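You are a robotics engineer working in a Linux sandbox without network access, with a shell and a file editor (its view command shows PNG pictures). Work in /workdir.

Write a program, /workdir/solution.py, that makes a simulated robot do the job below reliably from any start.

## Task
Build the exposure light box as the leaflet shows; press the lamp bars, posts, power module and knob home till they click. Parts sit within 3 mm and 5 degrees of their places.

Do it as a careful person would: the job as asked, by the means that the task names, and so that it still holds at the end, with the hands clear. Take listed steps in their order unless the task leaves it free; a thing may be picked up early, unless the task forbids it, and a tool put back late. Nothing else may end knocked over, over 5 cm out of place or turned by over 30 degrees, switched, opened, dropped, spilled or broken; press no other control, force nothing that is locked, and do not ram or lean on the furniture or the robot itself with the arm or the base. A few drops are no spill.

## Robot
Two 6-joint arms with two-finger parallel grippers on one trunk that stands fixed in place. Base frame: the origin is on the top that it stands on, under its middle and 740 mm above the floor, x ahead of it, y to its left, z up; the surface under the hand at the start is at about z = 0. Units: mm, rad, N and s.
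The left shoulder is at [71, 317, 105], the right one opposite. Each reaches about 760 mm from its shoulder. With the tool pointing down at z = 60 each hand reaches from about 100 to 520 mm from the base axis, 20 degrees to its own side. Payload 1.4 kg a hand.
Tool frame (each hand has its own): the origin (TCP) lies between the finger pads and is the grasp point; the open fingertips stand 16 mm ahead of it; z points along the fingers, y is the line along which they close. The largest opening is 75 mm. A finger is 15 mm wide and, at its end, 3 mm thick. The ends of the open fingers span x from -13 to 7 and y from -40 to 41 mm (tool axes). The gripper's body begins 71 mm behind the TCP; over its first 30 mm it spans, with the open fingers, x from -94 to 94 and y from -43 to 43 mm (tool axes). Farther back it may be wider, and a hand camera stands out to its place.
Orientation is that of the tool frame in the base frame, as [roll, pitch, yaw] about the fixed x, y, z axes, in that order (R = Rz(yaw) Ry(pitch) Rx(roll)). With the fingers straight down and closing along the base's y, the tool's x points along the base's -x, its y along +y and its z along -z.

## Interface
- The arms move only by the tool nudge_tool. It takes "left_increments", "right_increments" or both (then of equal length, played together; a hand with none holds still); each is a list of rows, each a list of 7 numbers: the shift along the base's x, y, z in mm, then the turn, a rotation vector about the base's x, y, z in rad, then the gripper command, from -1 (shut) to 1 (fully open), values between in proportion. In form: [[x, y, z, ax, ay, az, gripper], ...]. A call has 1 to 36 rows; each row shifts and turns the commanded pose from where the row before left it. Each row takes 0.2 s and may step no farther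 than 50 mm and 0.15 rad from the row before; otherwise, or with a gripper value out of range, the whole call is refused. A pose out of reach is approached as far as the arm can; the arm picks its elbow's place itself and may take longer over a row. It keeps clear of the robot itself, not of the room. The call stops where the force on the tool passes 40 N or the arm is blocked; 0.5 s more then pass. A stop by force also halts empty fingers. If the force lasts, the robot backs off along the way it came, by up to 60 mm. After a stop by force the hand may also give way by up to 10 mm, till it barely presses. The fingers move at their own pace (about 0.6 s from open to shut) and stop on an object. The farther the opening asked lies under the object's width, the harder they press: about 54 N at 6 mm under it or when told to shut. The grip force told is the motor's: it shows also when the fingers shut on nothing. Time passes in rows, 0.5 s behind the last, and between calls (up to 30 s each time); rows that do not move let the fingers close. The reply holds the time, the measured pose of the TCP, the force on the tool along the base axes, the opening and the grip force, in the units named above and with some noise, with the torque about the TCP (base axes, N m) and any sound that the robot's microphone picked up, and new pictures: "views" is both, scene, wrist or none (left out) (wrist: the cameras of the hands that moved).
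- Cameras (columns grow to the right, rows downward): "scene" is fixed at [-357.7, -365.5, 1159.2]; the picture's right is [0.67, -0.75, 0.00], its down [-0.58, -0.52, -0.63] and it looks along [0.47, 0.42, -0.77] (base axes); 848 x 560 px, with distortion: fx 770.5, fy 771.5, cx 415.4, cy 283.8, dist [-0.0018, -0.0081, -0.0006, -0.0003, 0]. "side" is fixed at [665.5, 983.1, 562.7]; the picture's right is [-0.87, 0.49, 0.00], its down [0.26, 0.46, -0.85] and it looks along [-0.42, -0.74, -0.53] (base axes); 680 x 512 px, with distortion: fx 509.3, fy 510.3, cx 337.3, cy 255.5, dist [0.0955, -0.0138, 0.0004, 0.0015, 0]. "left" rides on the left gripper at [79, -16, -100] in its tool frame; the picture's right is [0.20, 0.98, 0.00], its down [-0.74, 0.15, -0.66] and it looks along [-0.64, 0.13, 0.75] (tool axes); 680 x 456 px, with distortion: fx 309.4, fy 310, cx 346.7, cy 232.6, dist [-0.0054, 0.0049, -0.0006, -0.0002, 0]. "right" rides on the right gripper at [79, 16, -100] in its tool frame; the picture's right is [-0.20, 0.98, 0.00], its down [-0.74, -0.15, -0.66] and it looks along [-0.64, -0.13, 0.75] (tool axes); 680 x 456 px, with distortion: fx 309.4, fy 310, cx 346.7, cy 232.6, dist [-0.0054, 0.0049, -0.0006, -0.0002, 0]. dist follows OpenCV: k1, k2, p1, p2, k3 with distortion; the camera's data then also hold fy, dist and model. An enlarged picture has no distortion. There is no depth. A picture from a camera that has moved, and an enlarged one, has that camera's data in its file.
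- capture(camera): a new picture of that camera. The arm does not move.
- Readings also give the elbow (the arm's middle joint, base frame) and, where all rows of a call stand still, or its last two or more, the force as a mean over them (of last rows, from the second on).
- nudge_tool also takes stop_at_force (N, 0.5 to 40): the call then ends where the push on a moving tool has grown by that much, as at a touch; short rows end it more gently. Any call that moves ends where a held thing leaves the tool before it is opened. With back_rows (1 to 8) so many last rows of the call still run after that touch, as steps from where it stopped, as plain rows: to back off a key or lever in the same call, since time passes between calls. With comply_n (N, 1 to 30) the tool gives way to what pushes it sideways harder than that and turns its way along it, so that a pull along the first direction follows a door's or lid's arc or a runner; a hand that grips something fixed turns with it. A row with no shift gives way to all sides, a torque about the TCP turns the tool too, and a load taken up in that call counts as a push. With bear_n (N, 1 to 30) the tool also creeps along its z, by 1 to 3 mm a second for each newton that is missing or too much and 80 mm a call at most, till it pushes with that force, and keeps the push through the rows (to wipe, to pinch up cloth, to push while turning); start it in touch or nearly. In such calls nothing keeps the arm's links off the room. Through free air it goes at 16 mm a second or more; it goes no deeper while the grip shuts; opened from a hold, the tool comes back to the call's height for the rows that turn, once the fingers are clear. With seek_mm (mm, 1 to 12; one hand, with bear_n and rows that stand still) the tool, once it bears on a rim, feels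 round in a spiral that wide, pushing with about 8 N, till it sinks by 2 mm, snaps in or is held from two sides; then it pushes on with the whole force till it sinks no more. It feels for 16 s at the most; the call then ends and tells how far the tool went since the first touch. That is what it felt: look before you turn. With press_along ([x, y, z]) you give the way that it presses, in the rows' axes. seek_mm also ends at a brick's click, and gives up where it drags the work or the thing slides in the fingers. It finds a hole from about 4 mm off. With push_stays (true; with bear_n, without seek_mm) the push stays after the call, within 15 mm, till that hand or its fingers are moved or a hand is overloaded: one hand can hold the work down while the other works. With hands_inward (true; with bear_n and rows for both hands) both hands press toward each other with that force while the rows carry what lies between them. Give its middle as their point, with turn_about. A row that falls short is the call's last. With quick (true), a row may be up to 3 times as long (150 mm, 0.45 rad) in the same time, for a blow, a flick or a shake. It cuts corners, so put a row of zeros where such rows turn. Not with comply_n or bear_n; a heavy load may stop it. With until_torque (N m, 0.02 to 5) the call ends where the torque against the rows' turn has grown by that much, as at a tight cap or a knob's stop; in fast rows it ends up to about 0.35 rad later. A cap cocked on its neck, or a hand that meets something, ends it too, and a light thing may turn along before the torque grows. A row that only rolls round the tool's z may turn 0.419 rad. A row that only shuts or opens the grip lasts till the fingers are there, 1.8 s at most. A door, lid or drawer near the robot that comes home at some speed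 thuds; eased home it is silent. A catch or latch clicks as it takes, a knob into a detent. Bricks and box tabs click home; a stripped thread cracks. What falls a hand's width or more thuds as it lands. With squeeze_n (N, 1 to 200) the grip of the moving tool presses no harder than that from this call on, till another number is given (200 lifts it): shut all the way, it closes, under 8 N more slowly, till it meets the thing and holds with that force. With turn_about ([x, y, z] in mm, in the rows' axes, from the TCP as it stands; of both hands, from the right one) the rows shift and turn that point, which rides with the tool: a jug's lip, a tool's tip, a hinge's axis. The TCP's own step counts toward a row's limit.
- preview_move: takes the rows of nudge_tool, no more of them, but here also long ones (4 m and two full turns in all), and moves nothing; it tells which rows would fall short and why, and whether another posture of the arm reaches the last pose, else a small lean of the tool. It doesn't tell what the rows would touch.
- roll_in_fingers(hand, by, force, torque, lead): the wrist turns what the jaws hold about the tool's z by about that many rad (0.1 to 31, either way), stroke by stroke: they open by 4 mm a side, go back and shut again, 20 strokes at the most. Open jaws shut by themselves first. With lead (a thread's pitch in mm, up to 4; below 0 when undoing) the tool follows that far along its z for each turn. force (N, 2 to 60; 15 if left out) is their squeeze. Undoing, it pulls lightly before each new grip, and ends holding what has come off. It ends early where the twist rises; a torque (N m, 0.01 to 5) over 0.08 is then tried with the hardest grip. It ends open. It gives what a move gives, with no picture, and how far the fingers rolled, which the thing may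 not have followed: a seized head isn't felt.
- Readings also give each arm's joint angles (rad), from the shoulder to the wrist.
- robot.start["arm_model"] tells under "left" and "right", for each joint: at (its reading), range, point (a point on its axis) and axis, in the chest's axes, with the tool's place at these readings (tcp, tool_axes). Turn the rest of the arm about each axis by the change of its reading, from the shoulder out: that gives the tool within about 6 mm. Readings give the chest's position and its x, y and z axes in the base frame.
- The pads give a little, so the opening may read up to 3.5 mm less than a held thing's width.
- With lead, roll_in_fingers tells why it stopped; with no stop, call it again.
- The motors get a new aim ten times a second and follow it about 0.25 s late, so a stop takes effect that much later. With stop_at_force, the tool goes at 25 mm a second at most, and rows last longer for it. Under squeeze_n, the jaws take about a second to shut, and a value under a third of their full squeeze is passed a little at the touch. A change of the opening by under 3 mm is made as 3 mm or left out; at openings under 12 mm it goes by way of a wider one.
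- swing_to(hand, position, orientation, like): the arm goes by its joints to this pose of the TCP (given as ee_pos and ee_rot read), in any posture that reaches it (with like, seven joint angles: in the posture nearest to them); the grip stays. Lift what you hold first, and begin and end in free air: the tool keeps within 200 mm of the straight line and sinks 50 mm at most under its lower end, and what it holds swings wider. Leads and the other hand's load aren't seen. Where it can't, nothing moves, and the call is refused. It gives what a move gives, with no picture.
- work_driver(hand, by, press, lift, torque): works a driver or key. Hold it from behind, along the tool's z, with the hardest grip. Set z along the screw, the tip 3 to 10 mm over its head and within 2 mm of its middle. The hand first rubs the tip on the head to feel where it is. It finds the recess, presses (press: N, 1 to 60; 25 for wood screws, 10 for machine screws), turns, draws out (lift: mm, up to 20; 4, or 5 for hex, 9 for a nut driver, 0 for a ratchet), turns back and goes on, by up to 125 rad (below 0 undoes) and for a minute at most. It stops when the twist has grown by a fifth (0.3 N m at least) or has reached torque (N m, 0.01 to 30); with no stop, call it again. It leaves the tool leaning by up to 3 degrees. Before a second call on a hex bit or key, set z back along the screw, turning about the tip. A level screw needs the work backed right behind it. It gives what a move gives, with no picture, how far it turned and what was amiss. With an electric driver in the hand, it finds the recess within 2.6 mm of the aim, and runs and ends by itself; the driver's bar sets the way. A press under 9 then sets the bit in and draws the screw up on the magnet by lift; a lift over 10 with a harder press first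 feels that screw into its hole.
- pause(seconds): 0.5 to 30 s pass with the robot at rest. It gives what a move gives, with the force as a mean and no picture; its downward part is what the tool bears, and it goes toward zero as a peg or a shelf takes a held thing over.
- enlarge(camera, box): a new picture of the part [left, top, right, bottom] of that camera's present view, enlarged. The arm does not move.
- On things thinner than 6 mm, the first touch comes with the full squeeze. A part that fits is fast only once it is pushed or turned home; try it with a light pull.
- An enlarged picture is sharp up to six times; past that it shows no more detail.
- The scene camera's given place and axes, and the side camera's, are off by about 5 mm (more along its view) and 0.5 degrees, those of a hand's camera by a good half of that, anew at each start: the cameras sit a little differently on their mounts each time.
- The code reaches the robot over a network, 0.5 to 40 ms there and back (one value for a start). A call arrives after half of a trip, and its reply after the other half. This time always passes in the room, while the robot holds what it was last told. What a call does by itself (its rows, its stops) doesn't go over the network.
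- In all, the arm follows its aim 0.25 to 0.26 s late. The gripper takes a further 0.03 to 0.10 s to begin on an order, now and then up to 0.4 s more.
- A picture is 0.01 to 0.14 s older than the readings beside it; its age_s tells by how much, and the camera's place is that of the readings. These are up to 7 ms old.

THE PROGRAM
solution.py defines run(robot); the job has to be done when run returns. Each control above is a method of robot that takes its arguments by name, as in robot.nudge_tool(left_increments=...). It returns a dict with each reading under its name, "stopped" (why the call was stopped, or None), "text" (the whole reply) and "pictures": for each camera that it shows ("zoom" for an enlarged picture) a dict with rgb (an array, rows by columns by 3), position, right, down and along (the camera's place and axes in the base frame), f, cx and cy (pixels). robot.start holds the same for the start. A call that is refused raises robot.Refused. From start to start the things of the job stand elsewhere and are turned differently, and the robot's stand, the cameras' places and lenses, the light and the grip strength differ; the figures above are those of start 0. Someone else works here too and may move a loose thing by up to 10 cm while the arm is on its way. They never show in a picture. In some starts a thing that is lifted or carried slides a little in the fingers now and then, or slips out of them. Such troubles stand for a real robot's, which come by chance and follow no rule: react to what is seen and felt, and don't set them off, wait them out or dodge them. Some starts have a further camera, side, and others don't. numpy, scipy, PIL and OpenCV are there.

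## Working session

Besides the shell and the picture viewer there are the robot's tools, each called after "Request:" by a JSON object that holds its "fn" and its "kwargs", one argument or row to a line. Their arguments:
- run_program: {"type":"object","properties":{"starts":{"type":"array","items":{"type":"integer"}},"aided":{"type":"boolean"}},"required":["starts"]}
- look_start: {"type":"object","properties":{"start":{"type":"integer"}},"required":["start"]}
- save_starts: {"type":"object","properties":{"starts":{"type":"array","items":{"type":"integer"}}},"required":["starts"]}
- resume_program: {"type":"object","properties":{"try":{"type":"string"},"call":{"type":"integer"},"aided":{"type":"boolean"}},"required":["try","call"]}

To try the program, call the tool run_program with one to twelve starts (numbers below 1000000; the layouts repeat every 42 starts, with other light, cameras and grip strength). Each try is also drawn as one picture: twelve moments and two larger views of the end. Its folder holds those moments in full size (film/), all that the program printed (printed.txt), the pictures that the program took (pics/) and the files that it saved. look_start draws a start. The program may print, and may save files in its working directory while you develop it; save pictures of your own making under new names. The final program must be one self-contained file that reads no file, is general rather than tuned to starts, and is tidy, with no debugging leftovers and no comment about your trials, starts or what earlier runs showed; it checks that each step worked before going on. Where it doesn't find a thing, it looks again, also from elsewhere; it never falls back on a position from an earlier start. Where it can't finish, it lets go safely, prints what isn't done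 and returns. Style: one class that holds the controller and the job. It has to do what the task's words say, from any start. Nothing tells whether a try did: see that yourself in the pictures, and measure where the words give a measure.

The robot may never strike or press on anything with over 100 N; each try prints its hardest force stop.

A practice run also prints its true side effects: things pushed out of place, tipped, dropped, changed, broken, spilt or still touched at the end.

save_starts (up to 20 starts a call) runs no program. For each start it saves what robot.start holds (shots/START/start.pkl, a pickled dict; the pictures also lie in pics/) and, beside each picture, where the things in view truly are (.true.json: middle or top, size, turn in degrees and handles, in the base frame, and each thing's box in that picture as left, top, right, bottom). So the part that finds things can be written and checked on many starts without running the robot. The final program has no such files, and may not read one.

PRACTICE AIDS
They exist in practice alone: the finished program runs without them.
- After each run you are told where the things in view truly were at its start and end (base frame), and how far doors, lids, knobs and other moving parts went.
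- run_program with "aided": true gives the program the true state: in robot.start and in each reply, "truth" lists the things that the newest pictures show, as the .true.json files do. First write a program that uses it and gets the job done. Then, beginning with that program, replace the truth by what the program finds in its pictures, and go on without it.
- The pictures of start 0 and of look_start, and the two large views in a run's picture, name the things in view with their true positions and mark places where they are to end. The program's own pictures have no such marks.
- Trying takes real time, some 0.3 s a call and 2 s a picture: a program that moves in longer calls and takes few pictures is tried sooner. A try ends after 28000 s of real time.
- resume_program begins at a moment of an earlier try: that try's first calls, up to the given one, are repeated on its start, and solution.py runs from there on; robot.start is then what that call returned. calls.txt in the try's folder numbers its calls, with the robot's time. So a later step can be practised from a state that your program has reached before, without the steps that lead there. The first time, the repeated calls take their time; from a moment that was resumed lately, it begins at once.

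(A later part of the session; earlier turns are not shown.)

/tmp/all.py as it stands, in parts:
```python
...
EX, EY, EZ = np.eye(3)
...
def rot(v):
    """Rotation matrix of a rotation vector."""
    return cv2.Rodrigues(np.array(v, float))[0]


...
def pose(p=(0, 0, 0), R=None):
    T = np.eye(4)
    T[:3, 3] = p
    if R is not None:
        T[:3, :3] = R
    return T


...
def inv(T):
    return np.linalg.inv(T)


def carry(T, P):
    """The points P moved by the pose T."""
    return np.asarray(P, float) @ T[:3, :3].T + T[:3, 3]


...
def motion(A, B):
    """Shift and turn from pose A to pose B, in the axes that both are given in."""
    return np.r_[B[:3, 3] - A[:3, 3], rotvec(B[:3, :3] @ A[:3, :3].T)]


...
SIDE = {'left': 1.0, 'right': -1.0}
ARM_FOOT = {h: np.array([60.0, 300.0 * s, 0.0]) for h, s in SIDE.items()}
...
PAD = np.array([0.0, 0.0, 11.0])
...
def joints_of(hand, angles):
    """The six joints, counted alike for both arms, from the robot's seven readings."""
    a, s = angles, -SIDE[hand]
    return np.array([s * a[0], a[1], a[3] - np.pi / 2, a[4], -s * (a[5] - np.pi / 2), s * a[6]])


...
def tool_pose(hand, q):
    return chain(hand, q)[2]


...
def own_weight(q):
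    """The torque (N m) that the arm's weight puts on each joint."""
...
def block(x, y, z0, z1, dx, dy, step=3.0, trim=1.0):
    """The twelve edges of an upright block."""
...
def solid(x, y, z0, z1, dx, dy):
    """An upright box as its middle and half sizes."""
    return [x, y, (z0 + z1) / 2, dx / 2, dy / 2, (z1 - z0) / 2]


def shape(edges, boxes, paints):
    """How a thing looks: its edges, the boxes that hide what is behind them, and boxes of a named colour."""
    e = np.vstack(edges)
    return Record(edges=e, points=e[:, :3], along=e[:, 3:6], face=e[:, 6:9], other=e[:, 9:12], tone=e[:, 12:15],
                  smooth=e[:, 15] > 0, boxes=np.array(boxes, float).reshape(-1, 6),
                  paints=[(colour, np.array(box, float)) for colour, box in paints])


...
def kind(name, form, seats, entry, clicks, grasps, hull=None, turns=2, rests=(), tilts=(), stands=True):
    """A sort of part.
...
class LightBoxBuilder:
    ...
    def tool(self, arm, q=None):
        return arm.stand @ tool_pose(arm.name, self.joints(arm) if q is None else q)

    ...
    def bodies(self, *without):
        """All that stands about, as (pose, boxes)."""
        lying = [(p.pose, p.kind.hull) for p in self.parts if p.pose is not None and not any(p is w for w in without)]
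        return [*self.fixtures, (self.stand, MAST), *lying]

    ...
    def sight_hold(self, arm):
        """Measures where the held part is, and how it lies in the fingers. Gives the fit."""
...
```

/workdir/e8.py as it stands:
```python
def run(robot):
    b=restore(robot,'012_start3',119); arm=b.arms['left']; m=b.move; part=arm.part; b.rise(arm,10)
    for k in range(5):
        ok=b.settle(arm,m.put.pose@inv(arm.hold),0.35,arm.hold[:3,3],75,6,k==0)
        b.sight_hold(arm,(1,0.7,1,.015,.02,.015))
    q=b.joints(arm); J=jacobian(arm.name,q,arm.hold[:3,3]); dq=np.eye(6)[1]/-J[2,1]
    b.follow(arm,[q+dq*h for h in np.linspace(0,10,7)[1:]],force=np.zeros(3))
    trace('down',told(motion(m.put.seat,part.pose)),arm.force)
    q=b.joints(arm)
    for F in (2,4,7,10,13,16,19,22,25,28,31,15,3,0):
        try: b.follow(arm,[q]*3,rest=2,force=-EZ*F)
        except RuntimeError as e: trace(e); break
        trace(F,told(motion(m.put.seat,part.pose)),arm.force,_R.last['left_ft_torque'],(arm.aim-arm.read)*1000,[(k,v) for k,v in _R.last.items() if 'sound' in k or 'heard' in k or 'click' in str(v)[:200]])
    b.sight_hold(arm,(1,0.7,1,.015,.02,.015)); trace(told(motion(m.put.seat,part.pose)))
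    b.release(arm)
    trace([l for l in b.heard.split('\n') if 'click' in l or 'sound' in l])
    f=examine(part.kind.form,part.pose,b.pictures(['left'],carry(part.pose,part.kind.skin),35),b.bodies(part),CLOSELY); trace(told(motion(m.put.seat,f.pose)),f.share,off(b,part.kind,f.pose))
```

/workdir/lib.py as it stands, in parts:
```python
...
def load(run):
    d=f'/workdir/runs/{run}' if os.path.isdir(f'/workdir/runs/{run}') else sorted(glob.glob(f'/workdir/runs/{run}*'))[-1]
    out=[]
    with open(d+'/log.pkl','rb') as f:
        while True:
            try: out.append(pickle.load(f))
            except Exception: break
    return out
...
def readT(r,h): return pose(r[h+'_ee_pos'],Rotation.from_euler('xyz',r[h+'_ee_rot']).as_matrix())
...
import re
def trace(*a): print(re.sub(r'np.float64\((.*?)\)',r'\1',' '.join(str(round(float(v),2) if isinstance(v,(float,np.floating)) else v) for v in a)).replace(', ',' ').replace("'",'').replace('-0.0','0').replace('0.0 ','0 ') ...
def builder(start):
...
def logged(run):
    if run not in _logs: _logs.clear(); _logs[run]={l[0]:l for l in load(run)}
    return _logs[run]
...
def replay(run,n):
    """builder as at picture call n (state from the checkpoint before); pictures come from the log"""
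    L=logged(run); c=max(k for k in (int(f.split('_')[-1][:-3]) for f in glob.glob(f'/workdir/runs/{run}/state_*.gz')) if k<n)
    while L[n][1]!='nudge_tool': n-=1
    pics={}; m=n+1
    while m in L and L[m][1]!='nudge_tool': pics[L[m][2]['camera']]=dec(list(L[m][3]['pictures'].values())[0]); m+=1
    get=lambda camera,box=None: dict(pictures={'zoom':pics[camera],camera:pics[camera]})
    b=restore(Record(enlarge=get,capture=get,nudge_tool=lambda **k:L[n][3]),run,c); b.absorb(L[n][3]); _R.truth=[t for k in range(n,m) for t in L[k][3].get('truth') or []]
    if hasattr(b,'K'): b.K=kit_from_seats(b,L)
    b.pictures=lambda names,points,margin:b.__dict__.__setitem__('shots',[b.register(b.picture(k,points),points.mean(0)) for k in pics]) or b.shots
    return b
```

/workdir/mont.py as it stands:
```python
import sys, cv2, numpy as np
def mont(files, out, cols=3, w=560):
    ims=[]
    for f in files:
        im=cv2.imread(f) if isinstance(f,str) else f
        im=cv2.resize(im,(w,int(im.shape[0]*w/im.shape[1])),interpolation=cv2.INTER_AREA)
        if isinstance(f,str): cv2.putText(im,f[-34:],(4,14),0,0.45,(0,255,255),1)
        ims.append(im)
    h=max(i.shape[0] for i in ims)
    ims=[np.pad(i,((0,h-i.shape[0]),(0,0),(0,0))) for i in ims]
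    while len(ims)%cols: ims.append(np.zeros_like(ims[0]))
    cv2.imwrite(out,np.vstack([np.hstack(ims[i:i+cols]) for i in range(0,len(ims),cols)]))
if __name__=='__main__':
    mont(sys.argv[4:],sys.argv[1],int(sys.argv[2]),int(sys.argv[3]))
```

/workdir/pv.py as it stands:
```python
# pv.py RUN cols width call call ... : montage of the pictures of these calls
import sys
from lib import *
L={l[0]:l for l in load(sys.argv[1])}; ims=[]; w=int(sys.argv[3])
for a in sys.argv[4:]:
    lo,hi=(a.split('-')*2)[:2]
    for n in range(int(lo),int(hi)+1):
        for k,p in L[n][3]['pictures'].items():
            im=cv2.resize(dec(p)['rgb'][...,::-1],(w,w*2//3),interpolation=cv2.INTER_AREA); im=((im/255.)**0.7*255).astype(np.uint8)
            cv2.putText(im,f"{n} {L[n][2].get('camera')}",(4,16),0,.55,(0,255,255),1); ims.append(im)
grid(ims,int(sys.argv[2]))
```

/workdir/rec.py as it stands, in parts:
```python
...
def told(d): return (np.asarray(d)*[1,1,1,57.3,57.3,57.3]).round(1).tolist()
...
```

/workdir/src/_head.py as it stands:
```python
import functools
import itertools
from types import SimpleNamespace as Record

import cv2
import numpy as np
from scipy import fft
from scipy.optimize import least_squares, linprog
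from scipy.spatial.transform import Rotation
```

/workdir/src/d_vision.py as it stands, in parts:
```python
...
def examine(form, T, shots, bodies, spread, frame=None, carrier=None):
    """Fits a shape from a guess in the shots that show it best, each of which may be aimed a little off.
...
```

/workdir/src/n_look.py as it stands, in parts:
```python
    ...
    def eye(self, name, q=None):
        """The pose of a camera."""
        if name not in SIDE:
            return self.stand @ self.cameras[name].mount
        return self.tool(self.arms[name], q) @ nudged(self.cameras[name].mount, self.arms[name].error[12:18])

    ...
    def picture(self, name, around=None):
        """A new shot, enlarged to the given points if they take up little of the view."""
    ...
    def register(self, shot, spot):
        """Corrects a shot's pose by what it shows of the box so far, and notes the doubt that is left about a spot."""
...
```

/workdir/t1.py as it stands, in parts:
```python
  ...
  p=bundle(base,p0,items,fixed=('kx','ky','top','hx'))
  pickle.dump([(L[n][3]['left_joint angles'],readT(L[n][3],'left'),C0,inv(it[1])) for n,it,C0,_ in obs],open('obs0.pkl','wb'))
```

View /workdir/m1.png

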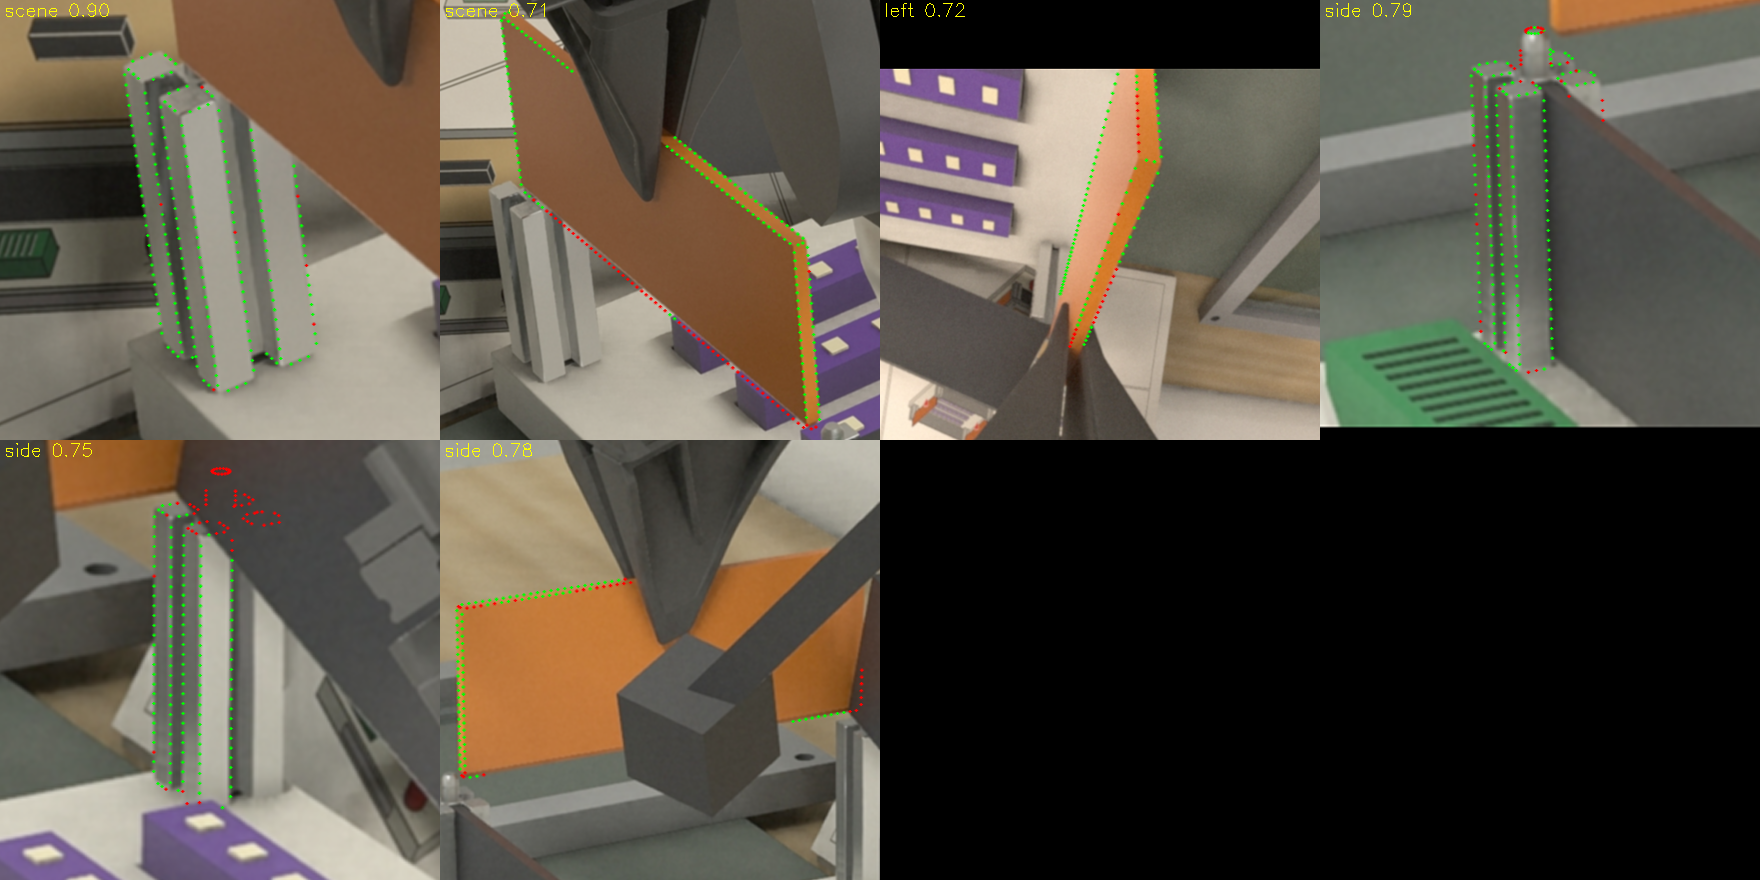

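```bash
cd /workdir && cat > t33.py <<'EOF'
import sys,lib
from lib import *
lib.trace=lambda *a:0
for n in (520,569,575,610,616,636,654):
    b=replay('019_start5',n); arm=next(a for a in b.arms.values() if a.part); f=b.sight_hold(arm); L0=2*arm.part.kind.hull[0,3]; out=[]
    for dl,h,t in ((0,59,4),(0,58.5,4),(0,58,4),(0,57.5,4),(0,59.5,4),(-1,58.5,4),(1,58.5,4),(0,58.5,3.5),(0,58.5,4.5)):
        body=solid(0,0,0,h,L0+dl,t); form=shape(block(0,0,0,h,L0+dl,t,step=2.5,trim=.6),[body],[])
        g=examine(form,f.pose,b.shots,b.bodies(arm.part),(.5,.5,.5,.01,.01,.01)); out.append(g.share)
    print(n,np.array(out))
EOF
python3 t33.py
cat > t34.py <<'EOF'
# all registered hand shots of a run -> D_run.pkl
import sys,lib
from lib import *
lib.trace=lambda *a:0
run=sys.argv[1]; L=logged(run); D=[]
ns=[n for n in L if n>70 and L[n][1]!='nudge_tool' and L[n][2]['camera'] in SIDE]
for n in ns:
    b=replay(run,n); h=L[n][2]['camera']; arm=b.arms[h]; pad=carry(b.tool(arm),PAD)
    if np.abs(pad[:2]).max()>200: continue
    s=b.picture(h); e=s.pose; s=b.register(s,pad)
    if s.note[2]>150 and s.note[3]>.65:
        D.append((n,h,arm.read,s.pose,s.doubt,pad,arm.part and arm.part.kind.name))
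        print(n,h[0],arm.read,own_weight(arm.read)[3:],told(motion(b.tool(arm),s.pose@inv(e)@b.tool(arm))),s.note[3],arm.part and arm.part.kind.name[:6])
pickle.dump((D,b.sightings,b.stand,{h:b.cameras[h].mount for h in SIDE}),open(f'D_{run}.pkl','wb'))
EOF
python3 t34.py 019_start5 | awk 'NR%2==0' | sed 's/, / /g'; python3 t34.py 019_start3 | tail -9| sed 's/, / /g'
```

```text
520 [0.84 0.87 0.85 0.8  0.79 0.86 0.87 0.77 0.75]
569 [0.89 0.92 0.93 0.94 0.84 0.92 0.93 0.82 0.81]
575 [0.86 0.92 0.93 0.92 0.83 0.91 0.91 0.8  0.82]
610 [0.75 0.83 0.89 0.92 0.72 0.81 0.86 0.75 0.7 ]
616 [0.79 0.84 0.89 0.92 0.79 0.84 0.85 0.75 0.71]
636 [0. 0. 0. 0. 0. 0. 0. 0. 0.]
654 [0. 0. 0. 0. 0. 0. 0. 0. 0.]
105 l [-0.51  0.77 -0.72  1.28 -0.32  1.14] [ 0.33  0.05 -0.02] [-0.7 -5.0 -0.7 -0.2 0.4 0.1] 0.9 lamp b
149 l [-0.55  0.56 -0.39  1.12 -0.31  1.08] [ 0.36  0.05 -0.02] [-0.3 1.1 -0.3 -0.0 -0.3 0.0] 0.88 lamp b
192 r [ 0.75  0.93 -0.98  1.39  0.25 -0.66] [ 0.25 -0.06 -0.01] [-0.5 -1.5 -1.0 -0.0 0.1 0.2] 0.86 lamp b
233 r [ 0.81  0.75 -0.67  1.23  0.24 -0.59] [ 0.28 -0.06 -0.01] [0.3 0.3 -0.8 0.0 0.1 0.0] 0.85 lamp b
257 l [-0.67  0.08  0.35  0.94 -0.16  0.98] [ 0.22 -0.03 -0.01] [2.0 1.2 -0.1 0.2 -0.2 -0.1] 0.91 power 
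300 r [ 0.87  0.44 -0.1   1.06  0.04 -0.06] [ 0.11 -0.02 -0.01] [0.1 0.2 -0.6 -0.0 -0.1 -0.0] 0.84 timer 
478 r [ 0.71  0.44 -0.16  1.2  -0.1   0.83] [ 0.04 -0.06 -0.  ] [-0.2 -0.1 -0.7 -0.1 0.0 0.0] 0.84 corner
519 l [-0.31  0.7  -0.68  1.19 -0.86  1.24] [ 0.48  0.34 -0.02] [-0.8 -5.8 -2.1 -0.3 -0.0 0.2] 0.75 long w
529 l [-0.32  0.74 -0.8   1.27 -0.83  1.22] [ 0.48  0.33 -0.01] [-1.2 -7.7 -3.3 -0.4 0.0 0.2] 0.72 long w
574 l [-0.67  0.23 -0.14  1.19 -0.28  0.96] [ 0.36  0.04 -0.01] [0.6 0.8 -0.2 0.1 -0.0 -0.1] 0.8 long w
609 l [-0.38  0.26 -0.17  1.05  0.11 -0.27] [ 0.53 -0.02  0.  ] [0.1 0.9 -0.7 0.1 -0.1 -0.0] 0.8 short 
633 l [-0.38  0.28 -0.19  1.06  0.09 -0.27] [ 0.51 -0.01  0.  ] [-2.0 1.1 -0.7 0.0 0.0 0.2] 0.8 short 
669 l [-0.38  0.27 -0.18  1.05  0.09 -0.26] [ 0.53 -0.01  0.  ] [-3.4 1.0 -0.9 -0.1 0.1 0.4] 0.81 short 
693 l [-0.39  0.26 -0.17  1.04  0.1  -0.26] [ 0.54 -0.02  0.  ] [-4.5 0.8 -1.1 -0.1 0.2 0.5] 0.8 short 
717 l [-0.38  0.26 -0.17  1.04  0.09 -0.26] [ 0.54 -0.01  0.01] [-5.9 0.2 -0.8 -0.1 0.4 0.6] 0.81 short 
134 l [-0.06  0.48 -0.1   1.23 -0.01  1.44] [-0.09 -0.15  0.01] [1.4 -0.3 -0.9 -0.1 -0.1 -0.2] 0.89 lamp b
150 l [-0.06  0.48 -0.2   1.34 -0.01  1.43] [-0.1  -0.16  0.01] [0.7 -0.0 -1.1 -0.3 -0.1 -0.0] 0.92 lamp b
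177 l [ 0.18  0.37  0.07  1.25 -0.53  1.69] [-0.17  0.17  0.01] [0.8 0.4 -0.7 -0.1 0.0 -0.2] 0.89 lamp b
192 l [ 0.19  0.34 -0.    1.34 -0.54  1.71] [-0.16  0.18  0.01] [0.6 0.6 -0.7 -0.0 -0.0 -0.2] 0.89 lamp b
220 l [ 0.42  0.32  0.24  1.18 -0.36 -1.2 ] [-0.31  0.35 -0.01] [0.3 0.6 -0.3 0.0 -0.1 -0.1] 0.89 lamp b
235 l [ 0.42  0.31  0.16  1.29 -0.36 -1.21] [-0.32  0.35 -0.01] [0.3 0.8 -0.4 -0.0 -0.2 -0.2] 0.87 lamp b
262 l [ 0.42  0.01  0.5   1.12 -0.03 -1.23] [-0.15  0.17 -0.01] [1.0 -0.0 0.2 -0.2 -0.1 -0.3] 0.87 power 
278 l [ 0.41 -0.01  0.39  1.26 -0.02 -1.24] [-0.14  0.17 -0.01] [0.1 0.1 0.1 -0.2 -0.1 -0.1] 0.86 power 
438 l [ 0.43 -0.17  0.61  0.68 -0.17  0.32] [0.54 0.05 0.  ] [0.4 -0.5 -0.6 -0.1 0.1 -0.0] 0.89 corner
```

```bash
cd /workdir && grep -E "^\[[0-9]+ t[0-9]+\] (left|right) " runs/019_start5/trace.txt; cat > t35.py <<'EOF'
from lib import *
run='019_start5'; L=logged(run); D,S,stand,mounts=pickle.load(open(f'D_{run}.pkl','rb')); b=replay(run,105); arm=b.arms['left']
for n,h,q,e in [(0,s.arm.name,s.read,s.eye) for s in S]+[d[:4] for d in D]:
    if h=='left' and n<620:
        arm.read=q; T=b.tool(arm); m=n
        while m and L[m][1]!='nudge_tool': m-=1
        r=L[m][3]; trace(n,q,T[:3,3].round(),told(motion(T,e@inv(b.eye(h))@T)),*((r['left_ft_force'],r['left_ft_torque'],r['chest position'],told(motion(tool_pose(h,joints_of(h,r['left_joint angles'])),readT(r,h)))[:3]) if n else ()))
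EOF
python3 t35.py; python3 pv.py 019_start5 3 560 104-106
```

```text
[19 t44] left [ 0.    0.16  1.03  4.73 -0.26  0.48] [-0.    0.04  0.01  0.17  0.29  0.25] [-0.54 -1.45 -2.25] [ 0.04 -0.03  0.  ] [25.28  5.86 -1.52] [ 0.29 -0.91  0.23]
[36 t81] right [ 0.    0.53  0.12 -2.64 -0.55 -0.76] [0.   0.02 0.   0.14 0.37 0.12] [-0.16  1.7  -2.54] [-0.57  0.06  0.04] [-3.5   4.02  1.32] [-0.22 -1.02  0.51]
0 [-0.87 -0.34  0.04  0.97  0.6   1.64] [-97. -73. 351.] [1.3 0 -0.3 -0.1 0.2 0.0]
0 [-0.46 -0.57  0.19  1.06 -0.71 -0.71] [ -15. -237.  316.] [-0.2 0.8 0.1 0 -0.2 0.1]
0 [-1.33  0.33 -0.51  1.2   0.64 -1.71] [ 194. -162.  240.] [-0.1 0.1 -0.3 0 0.1 -0.1]
0 [-0.96 -0.55  0.55  0.37  0.27 -1.54] [  58. -142.  272.] [-0.3 -0.1 0.2 -0.1 -0.1 -0.1]
0 [-0.55 -0.32 -0.18  1.   04 -1.79] [-14. -98. 393.] [-0.7 -0.3 0 0 -0.1 0]
0 [ 0.13 -0.11 -0.16  1.2  -0.36  1.55] [-262.  -36.  280.] [-0.2 -0.6 0.2 0.1 -0.1 0.1]
0 [-0.39 -0.5   0.54  0.56 -0.13  1.63] [-131.  -47.  227.] [-0.6 0.4 0.4 0 -0.1 0.1]
0 [ 0.05  0.37 -0.3   1.22 -0.7  -1.72] [-128.   50.  222.] [1.1 0.4 0.4 0.1 0.2 -0.2]
89 [-0.51  0.73 -0.53  1.12 -0.33  1.13] [-5. 54. 63.] [0 -1.5 0.4 0.2 0.3 -0.1] [0.3 0 -1.0] [0 0.02 0.03] [0.1 0 105.0] [0 0.3 0.2]
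105 [-0.51  0.77 -0.72  1.28 -0.32  1.14] [-4. 58. 92.] [-0.7 -5.0 -0.7 -0.2 0.4 0.1] [-2.0 1.2 -0.1] [0.03 03 01] [0.1 0 105.0] [0.2 -0.2 0.1]
132 [-0.55  0.57 -0.29  1.02 -0.32  1.09] [-4. 18. 66.] [1.3 0.5 -0.2 0 -0.3 -0.1] [0.2 -0.3 0.5] [03 04 0.01] [0.1 0 105.0] [-0.2 0 0.1]
149 [-0.55  0.56 -0.39  1.12 -0.31  1.08] [-4. 18. 95.] [-0.3 1.1 -0.3 0 -0.3 0.0] [-1.3 0.1 -0.7] [03 02 01] [0.1 0 105.0] [-0.1 -0.2 -0.1]
250 [-0.84 -0.15  0.52  0.99 -0.14  0.81] [ -59. -195.   83.] [1.3 1.1 0.6 -0.2 -0.2 -0.1] [1.0 0.1 -1.1] [02 01 0.02] [0.1 0 105.0] [0.1 -0.3 0.4]
257 [-0.67  0.08  0.35  0.94 -0.16  0.98] [ -57. -121.   68.] [2.0 1.2 -0.1 0.2 -0.2 -0.1] [1.4 -1.0 -0.6] [03 0.02 0.03] [0.1 0 105.0] [-0.1 0.3 0.2]
272 [-0.67  0.08  0.24  1.07 -0.15  0.98] [ -59. -119.   98.] [1.0 1.2 -0.2 0.2 -0.1 0] [-1.1 0.5 -0.7] [01 02 05] [0.1 0 105.0] [0 0.3 -0.4]
519 [-0.31  0.7  -0.68  1.19 -0.86  1.24] [ -8.  80. 146.] [-0.8 -5.8 -2.1 -0.3 0 0.2] [0.4 -0.9 -0.5] [0.03 0.01 01] [0.1 0 105.0] [0.2 -0.3 -0.2]
524 [-0.32  0.74 -0.77  1.26 -0.85  1.24] [ -7.  81. 151.] [-1.2 -7.6 -3.1 -0.4 0 0.2] [1.5 -0.1 0.1] [02 01 0.0] [0.1 0 105.0] [0.1 0.2 -0.4]
529 [-0.32  0.74 -0.8   1.27 -0.83  1.22] [ -6.  81. 155.] [-1.2 -7.7 -3.3 -0.4 0 0.2] [1.9 -0.7 -0.2] [0.01 0 0.02] [0.1 0 105.0] [0 0.5 0.2]
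568 [-0.67  0.2  09  1.14 -0.29  0.95] [ -4. -80. 149.] [0.6 0.5 -0.2 0.1 0 -0.1] [0 -0.1 -0.4] [0 0.01 0.05] [0.1 0 105.0] [0.1 0 -0.2]
574 [-0.67  0.23 -0.14  1.19 -0.28  0.96] [ -3. -79. 149.] [0.6 0.8 -0.2 0.1 0 -0.1] [-0.3 -0.3 -0.4] [01 0.01 0.0] [0.1 0 105.0] [-0.3 0.3 0.3]
585 [-0.67  0.22 09  1.14 -0.29  0.97] [ -4. -80. 140.] [0.8 0.8 0.5 0.1 -0.1 -0.1] [-1.3 -0.6 -0.7] [0.02 04 0.02] [0.1 0 105.0] [-0.2 -0.2 0.0]
609 [-0.38  0.26 -0.17  1.05  0.11 -0.27] [-107.   -4.  153.] [0.1 0.9 -0.7 0.1 -0.1 0] [1.2 0.2 -0.1] [0.03 01 0.07] [0.1 0 105.0] [0 0.1 0.2]
615 [-0.38  0.28 -0.2   1.07  0.1  -0.27] [-106.   -2.  152.] [-1.0 1.2 -0.7 0 0 0.1] [0.1 0.5 0.4] [0.04 01 0.1] [0.1 0 105.0] [-0.1 -0.3 -0.4]
```

View /workdir/m1.png

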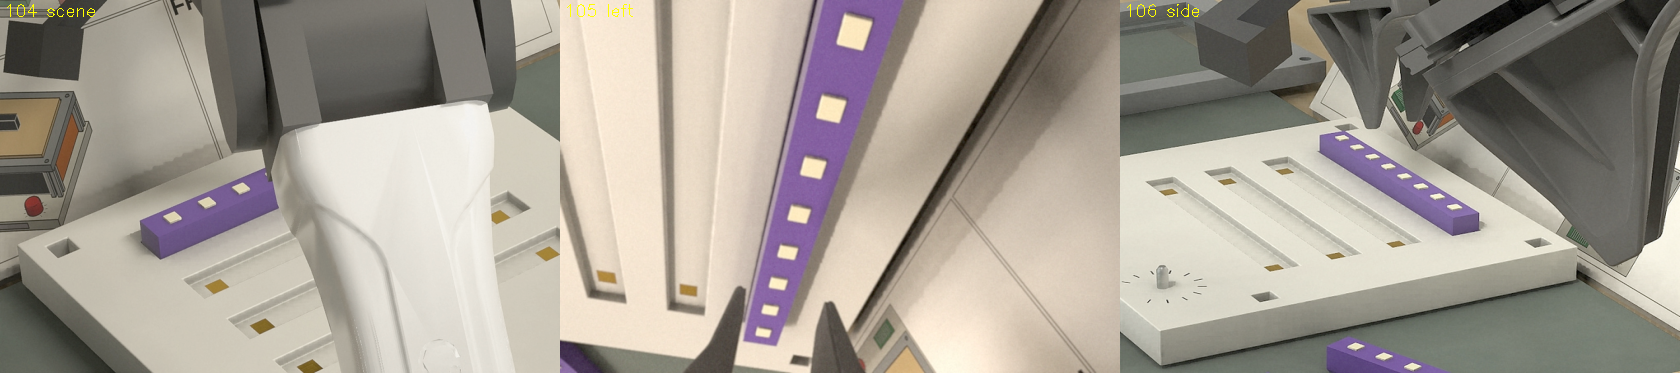

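```bash
cd /workdir && sed -i "s/.replace('-0.0','0').replace('0.0 ','0 ')/.replace('-0.0 ','0 ').replace(' 0.0 ',' 0 ')/" lib.py; cat > t36.py <<'EOF'
from lib import *
for run in ('019_start5','019_start3'):
  L=logged(run); D,S,stand,mounts=pickle.load(open(f'D_{run}.pkl','rb')); b=replay(run,105)
  for H in SIDE:
    arm=b.arms[H]; rows=[]
    for n,h,q,e in [(0,s.arm.name,s.read,s.eye) for s in S]+[d[:4] for d in D]:
        if h==H and n<620:
            arm.read=q; T=b.tool(arm); true=inv(b.K)@e@inv(b.eye(h))@T; R=tool_pose(h,q); Z=rot(EZ*q[0])
            d=motion(R,true); m=motion(R,inv(b.K)@T); rows.append((np.linalg.norm(R[:2,3]-ARM_FOOT[h][:2]).round(),R[2,3].round(),n,(d[:3]).round(1),round(np.linalg.norm(d[:3]),1),'model',(m[:3]).round(1),round(np.linalg.norm(m[:3]),1)))
    if H=='left' or run[-1]=='5':
      print(run,H)
      for r in sorted(rows,key=lambda r:r[0])[::-1][:(19 if (H,run[-1])==('left','5') else 7)]: trace(*r)
EOF
python3 t36.py
```

```text
019_start5 left
510.0 166.0 529 [ -5.1   6.7 -13.6] 16.1 model [  2.4   4.8 -10.4] 11.7
509.0 161.0 524 [ -5.    6.7 -13.2] 15.6 model [  2.4   4.7 -10.1] 11.4
508.0 156.0 519 [ -3.4   6.1 -12.4] 14.2 model [  2.3   4.7 -10.4] 11.6
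494.0 101.0 105 [-3.9 11.7 -9.5] 15.6 model [ 1.  10.4 -8.7] 13.6
491.0 72.0 89 [-0.9 11.2 -8.5] 14.1 model [ 0.6 11.1 -8.9] 14.2
467.0 262.0 0 [ 13.8  16.9 -21.7] 30.8 model [ 13.7  16.8 -21.5] 30.5
459.0 104.0 149 [ 2.  11.8 -9.3] 15.2 model [ 0.9 11.7 -9. ] 14.8
458.0 75.0 132 [ 1.1 10.8 -9. ] 14.1 model [ 0.7 12.2 -8.8] 15.1
440.0 230.0 0 [ 5.  -3.6 -7.7] 9.9 model [ 4.7 -2.4 -8.1] 9.6
402.0 161.0 615 [ 0.7  8.4 -9.8] 12.9 model [-0.6  7.5 -9.1] 11.8
400.0 162.0 609 [  0.3   7.4 -10.1] 12.5 model [-0.6  7.6 -9.4] 12.1
375.0 149.0 585 [ 3.1 13.1 -8.7] 16.0 model [ 2.4 14.  -9.2] 16.9
375.0 158.0 574 [ 3.2 13.1 -9.1] 16.3 model [ 2.4 13.9 -8.9] 16.7
374.0 158.0 568 [ 2.8 13.1 -9.9] 16.7 model [ 2.4 13.7 -9.8] 17.0
356.0 296.0 0 [  2.1  -3.9 -15.7] 16.3 model [  2.7  -4.2 -15.9] 16.6
356.0 301.0 0 [ 13.    6.6 -29.5] 32.9 model [ 13.    6.3 -29.8] 33.1
344.0 251.0 0 [  7.8   4.1 -23. ] 24.6 model [  7.4   3.5 -23.4] 24.8
341.0 419.0 0 [  9.6   2.9 -25.6] 27.4 model [  9.8   2.2 -25.6] 27.5
324.0 370.0 0 [ 12.2   3.1 -18.4] 22.3 model [ 12.3   4.4 -18.1] 22.3
019_start5 right
549.0 96.0 434 [-3.9  6.5 -0.9] 7.6 model [-3.7  6.6  0.7] 7.6
497.0 64.0 177 [-1.5  5.5 -1.4] 5.8 model [-1.7  6.  -0.2] 6.2
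496.0 94.0 192 [-3.2  7.  -1.1] 7.7 model [-1.8  6.3 -0.1] 6.6
477.0 96.0 233 [-2.   6.4 -1. ] 6.8 model [-2.3  6.8 -0.2] 7.2
473.0 65.0 218 [-1.7  5.7 -1.5] 6.1 model [-2.   6.3 -0.4] 6.7
390.0 417.0 0 [-9.2  8.5  6.2] 13.9 model [-10.    8.2   6.6] 14.5
388.0 382.0 0 [-10.5  10.    7. ] 16.1 model [-11.1   9.9   6.5] 16.3
019_start3 left
414.0 89.0 102 [-0.3  1.9  1.2] 2.2 model [-0.   3.3  2. ] 3.9
413.0 62.0 86 [-0.1  2.   1.6] 2.6 model [0.2 3.4 2. ] 4.0
379.0 88.0 150 [-0.7 -0.3  1.9] 2.1 model [-0.7  0.3  3. ] 3.1
378.0 61.0 134 [-0.7 -1.   2.2] 2.5 model [-0.5  0.4  3.1] 3.1
378.0 61.0 128 [-0.5 -0.9  2. ] 2.2 model [-0.5  0.4  3. ] 3.0
354.0 265.0 0 [-6.9  2.8  5.3] 9.1 model [-7.6  4.1  4.9] 9.9
342.0 90.0 192 [-0.9  3.6  0.7] 3.8 model [-1.6  4.1  1.4] 4.6
```

```bash
cd /workdir && ls && wc -l src/*.py && cat mk.sh && cat e9.py && cat rec.py
```

```text
# Notes (keep up to date)
Leaflet order: 4 lamp bars; knob+power module; 4 posts; 2 long (black) walls; 2 short (orange) walls; glass top; lid.
shots/0..29 = saved starts (layouts 30..41 not yet seen).  mont.py: python3 mont.py out.png cols width files...
D.pkl
D_019_start3.pkl
D_019_start5.pkl
S.pkl
__pycache__
colours.pkl
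e1.py
e2.py
e3.py
e4.py
e5.py
e6.py
e7.py
e8.py
e9.py
ed.py
lib.py
m1.png
m2.png
mk.sh
mock.py
mont.py
obs0.pkl
pics
pv.py
rec.py
runs
shots
solution.py
src
src_patch.py
start0
t1.py
t10.py
t11.py
t12.py
t13.py
t14.py
t15.py
t16.py
t17.py
t18.py
t19.py
t2.py
t20.py
t21.py
t22.py
t23.py
t24.py
t25.py
t26.py
t27.py
t28.py
t29.py
t3.py
t30.py
t31.py
t32.py
t33.py
t34.py
t35.py
t36.py
t4.py
t5.py
t6.py
t7.py
t8.py
t9.py
   10 src/_head.py
  202 src/a_geom.py
   99 src/b_shapes.py
  286 src/c_kit.py
  229 src/d_vision.py
   85 src/e_search.py
  183 src/m_class.py
  248 src/n_look.py
   50 src/o_find.py
  112 src/p_plan.py
  114 src/q_handle.py
   56 src/r_fit.py
   23 src/s_job.py
 1697 total
#!/bin/bash
# mk.sh main.py  -> dev build with recorder
cd /workdir; cat src/_head.py src/[a-y]*.py $1 rec.py > solution.py; python3 -m py_compile solution.py


def run(robot):
    b=LightBoxBuilder(robot); b.survey(); tie_truth(b); b.build()


# ---- development recorder
import pickle as _pickle, time as _time, traceback as _tb
_R=None
np.set_printoptions(precision=2,suppress=True,linewidth=220)
_tf=open('trace.txt','w')
import re as _re
def trace(*a):
    print(_re.sub(r'np.float64\((.*?)\)',r'\1',f'[{_R.n-1} t{_R.t:.0f}] '+' '.join(str(round(float(v),2) if isinstance(v,(float,np.floating)) else v) for v in a)).replace(', ',' ').replace("'",'').replace('-0.0 ','0 ').replace(' 0.0 ',' 0 '),file=_tf,flush=True)
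class _Rec:
    def __init__(s, robot):
        s.r=robot; s.start=robot.start; s.Refused=robot.Refused; s.n=0; s.t=0; s.truth=None; s.seen={}; s.f=open('log.pkl','wb'); s.put('start',{},robot.start,0)
    def put(s,name,kw,r,dt):
        if isinstance(r,dict):
            s.t=r.get('t',s.t); s.truth=r.get('truth') or s.truth; s.last=r; s.seen.update({(t['name'],*t['centre']):t for t in s.truth or []})
            r=dict(r); r['pictures']={k:dict(p,rgb=cv2.imencode('.jpg',np.ascontiguousarray(p['rgb'][...,::-1]),[1,97,cv2.IMWRITE_JPEG_SAMPLING_FACTOR,cv2.IMWRITE_JPEG_SAMPLING_FACTOR_444])[1]) for k,p in (r.get('pictures') or {}).items()}
        _pickle.dump((s.n,name,kw,r,dt),s.f); s.f.flush(); s.n+=1
    def __getattr__(s,name):
        def call(**kw):
            t=_time.time(); r=getattr(s.r,name)(**kw); s.put(name,kw,r,_time.time()-t); return r
        return call
_run=run
def run(robot):
    global _R
    _R=_Rec(robot); _run(_R)

def told(d): return (np.asarray(d)*[1,1,1,57.3,57.3,57.3]).round(1).tolist()
def off(b,sort,T):
    """estimate minus truth (middle xyz, yaw), and true tilt"""
    th=[t for t in (_R.truth or []) if t['name']==sort.name]
    if not th or not hasattr(b,'K'): return ''
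    mid=sort.middle.copy(); mid[2]=th[0]['size'][2]/2; c=carry(T,mid)
    t=min(th,key=lambda t:np.linalg.norm(c-carry(b.K,t['centre']))); n=360/len(sort.turns)
    return (c-carry(b.K,t['centre'])).round(1).tolist(), round(float((np.degrees(heading(T)-heading(b.K))-t['yaw']+n/2)%n-n/2),1), t['tilt']
def tie_truth(b):
    A=[];B=[]
    for t in _R.seen.values():
        c=carry(b.arms['left'].stand,t['centre']); P=[carry(p.pose,p.kind.middle) for p in b.parts if p.kind.name==t['name'] and p.pose is not None]
        p=min(P,key=lambda p:np.linalg.norm(p-c)) if P else c+99
        if np.linalg.norm(p-c)<26: A.append(t['centre'][0]+1j*t['centre'][1]); B.append(p[0]+1j*p[1])
    if len(A)>3:
        A,B=np.array(A),np.array(B); w=np.ones(len(A))
        for _ in range(8):
            a,c=np.average(A,weights=w),np.average(B,weights=w); y=np.angle((w*(B-c)*(A-a).conj()).sum()); o=c-a*np.exp(1j*y); w=1/(1+abs(A*np.exp(1j*y)+o-B)**2)
        b.K=flat(o.real,o.imag,0,y)
def checkpoint(b):
    d={k:v for k,v in vars(b).items() if k not in('robot','plate','kinds')}
    kinds=[p.kind for p in b.parts]
    for p in b.parts: p.kind=Record(name=p.kind.name)
    d['cameras']={k:Record(**{a:v for a,v in vars(c).items() if a not in('image','gx','gy')}) for k,c in b.cameras.items()}
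    import gzip
    _pickle.dump(d,gzip.open(f'state_{_R.n-1}.gz','wb',1)); trace('CP')
    for p,k in zip(b.parts,kinds): p.kind=k
def restore(robot,run,n):
    import gzip
    b=LightBoxBuilder.__new__(LightBoxBuilder); vars(b).update(_pickle.load(gzip.open(f'/workdir/runs/{run}/state_{n}.gz'))); b.robot=robot; _R.n=n+1
    b.plate,b.kinds=plate_shape(),kit_kinds()
    for p in b.parts: p.kind=next(k for k in b.kinds if k.name==p.kind.name)
    for a in b.arms.values(): 
        if a.part and not hasattr(a,'lie'): a.lie=a.hold; a.pinch=carry(inv(a.hold),PAD)*(1,0,1)
    for p in b.parts:
        if p.seat is not None and p.kind.clicks: p.pose[2,3]=p.seat[2,3]=p.kind.seats[0][2,3]
    return b
```

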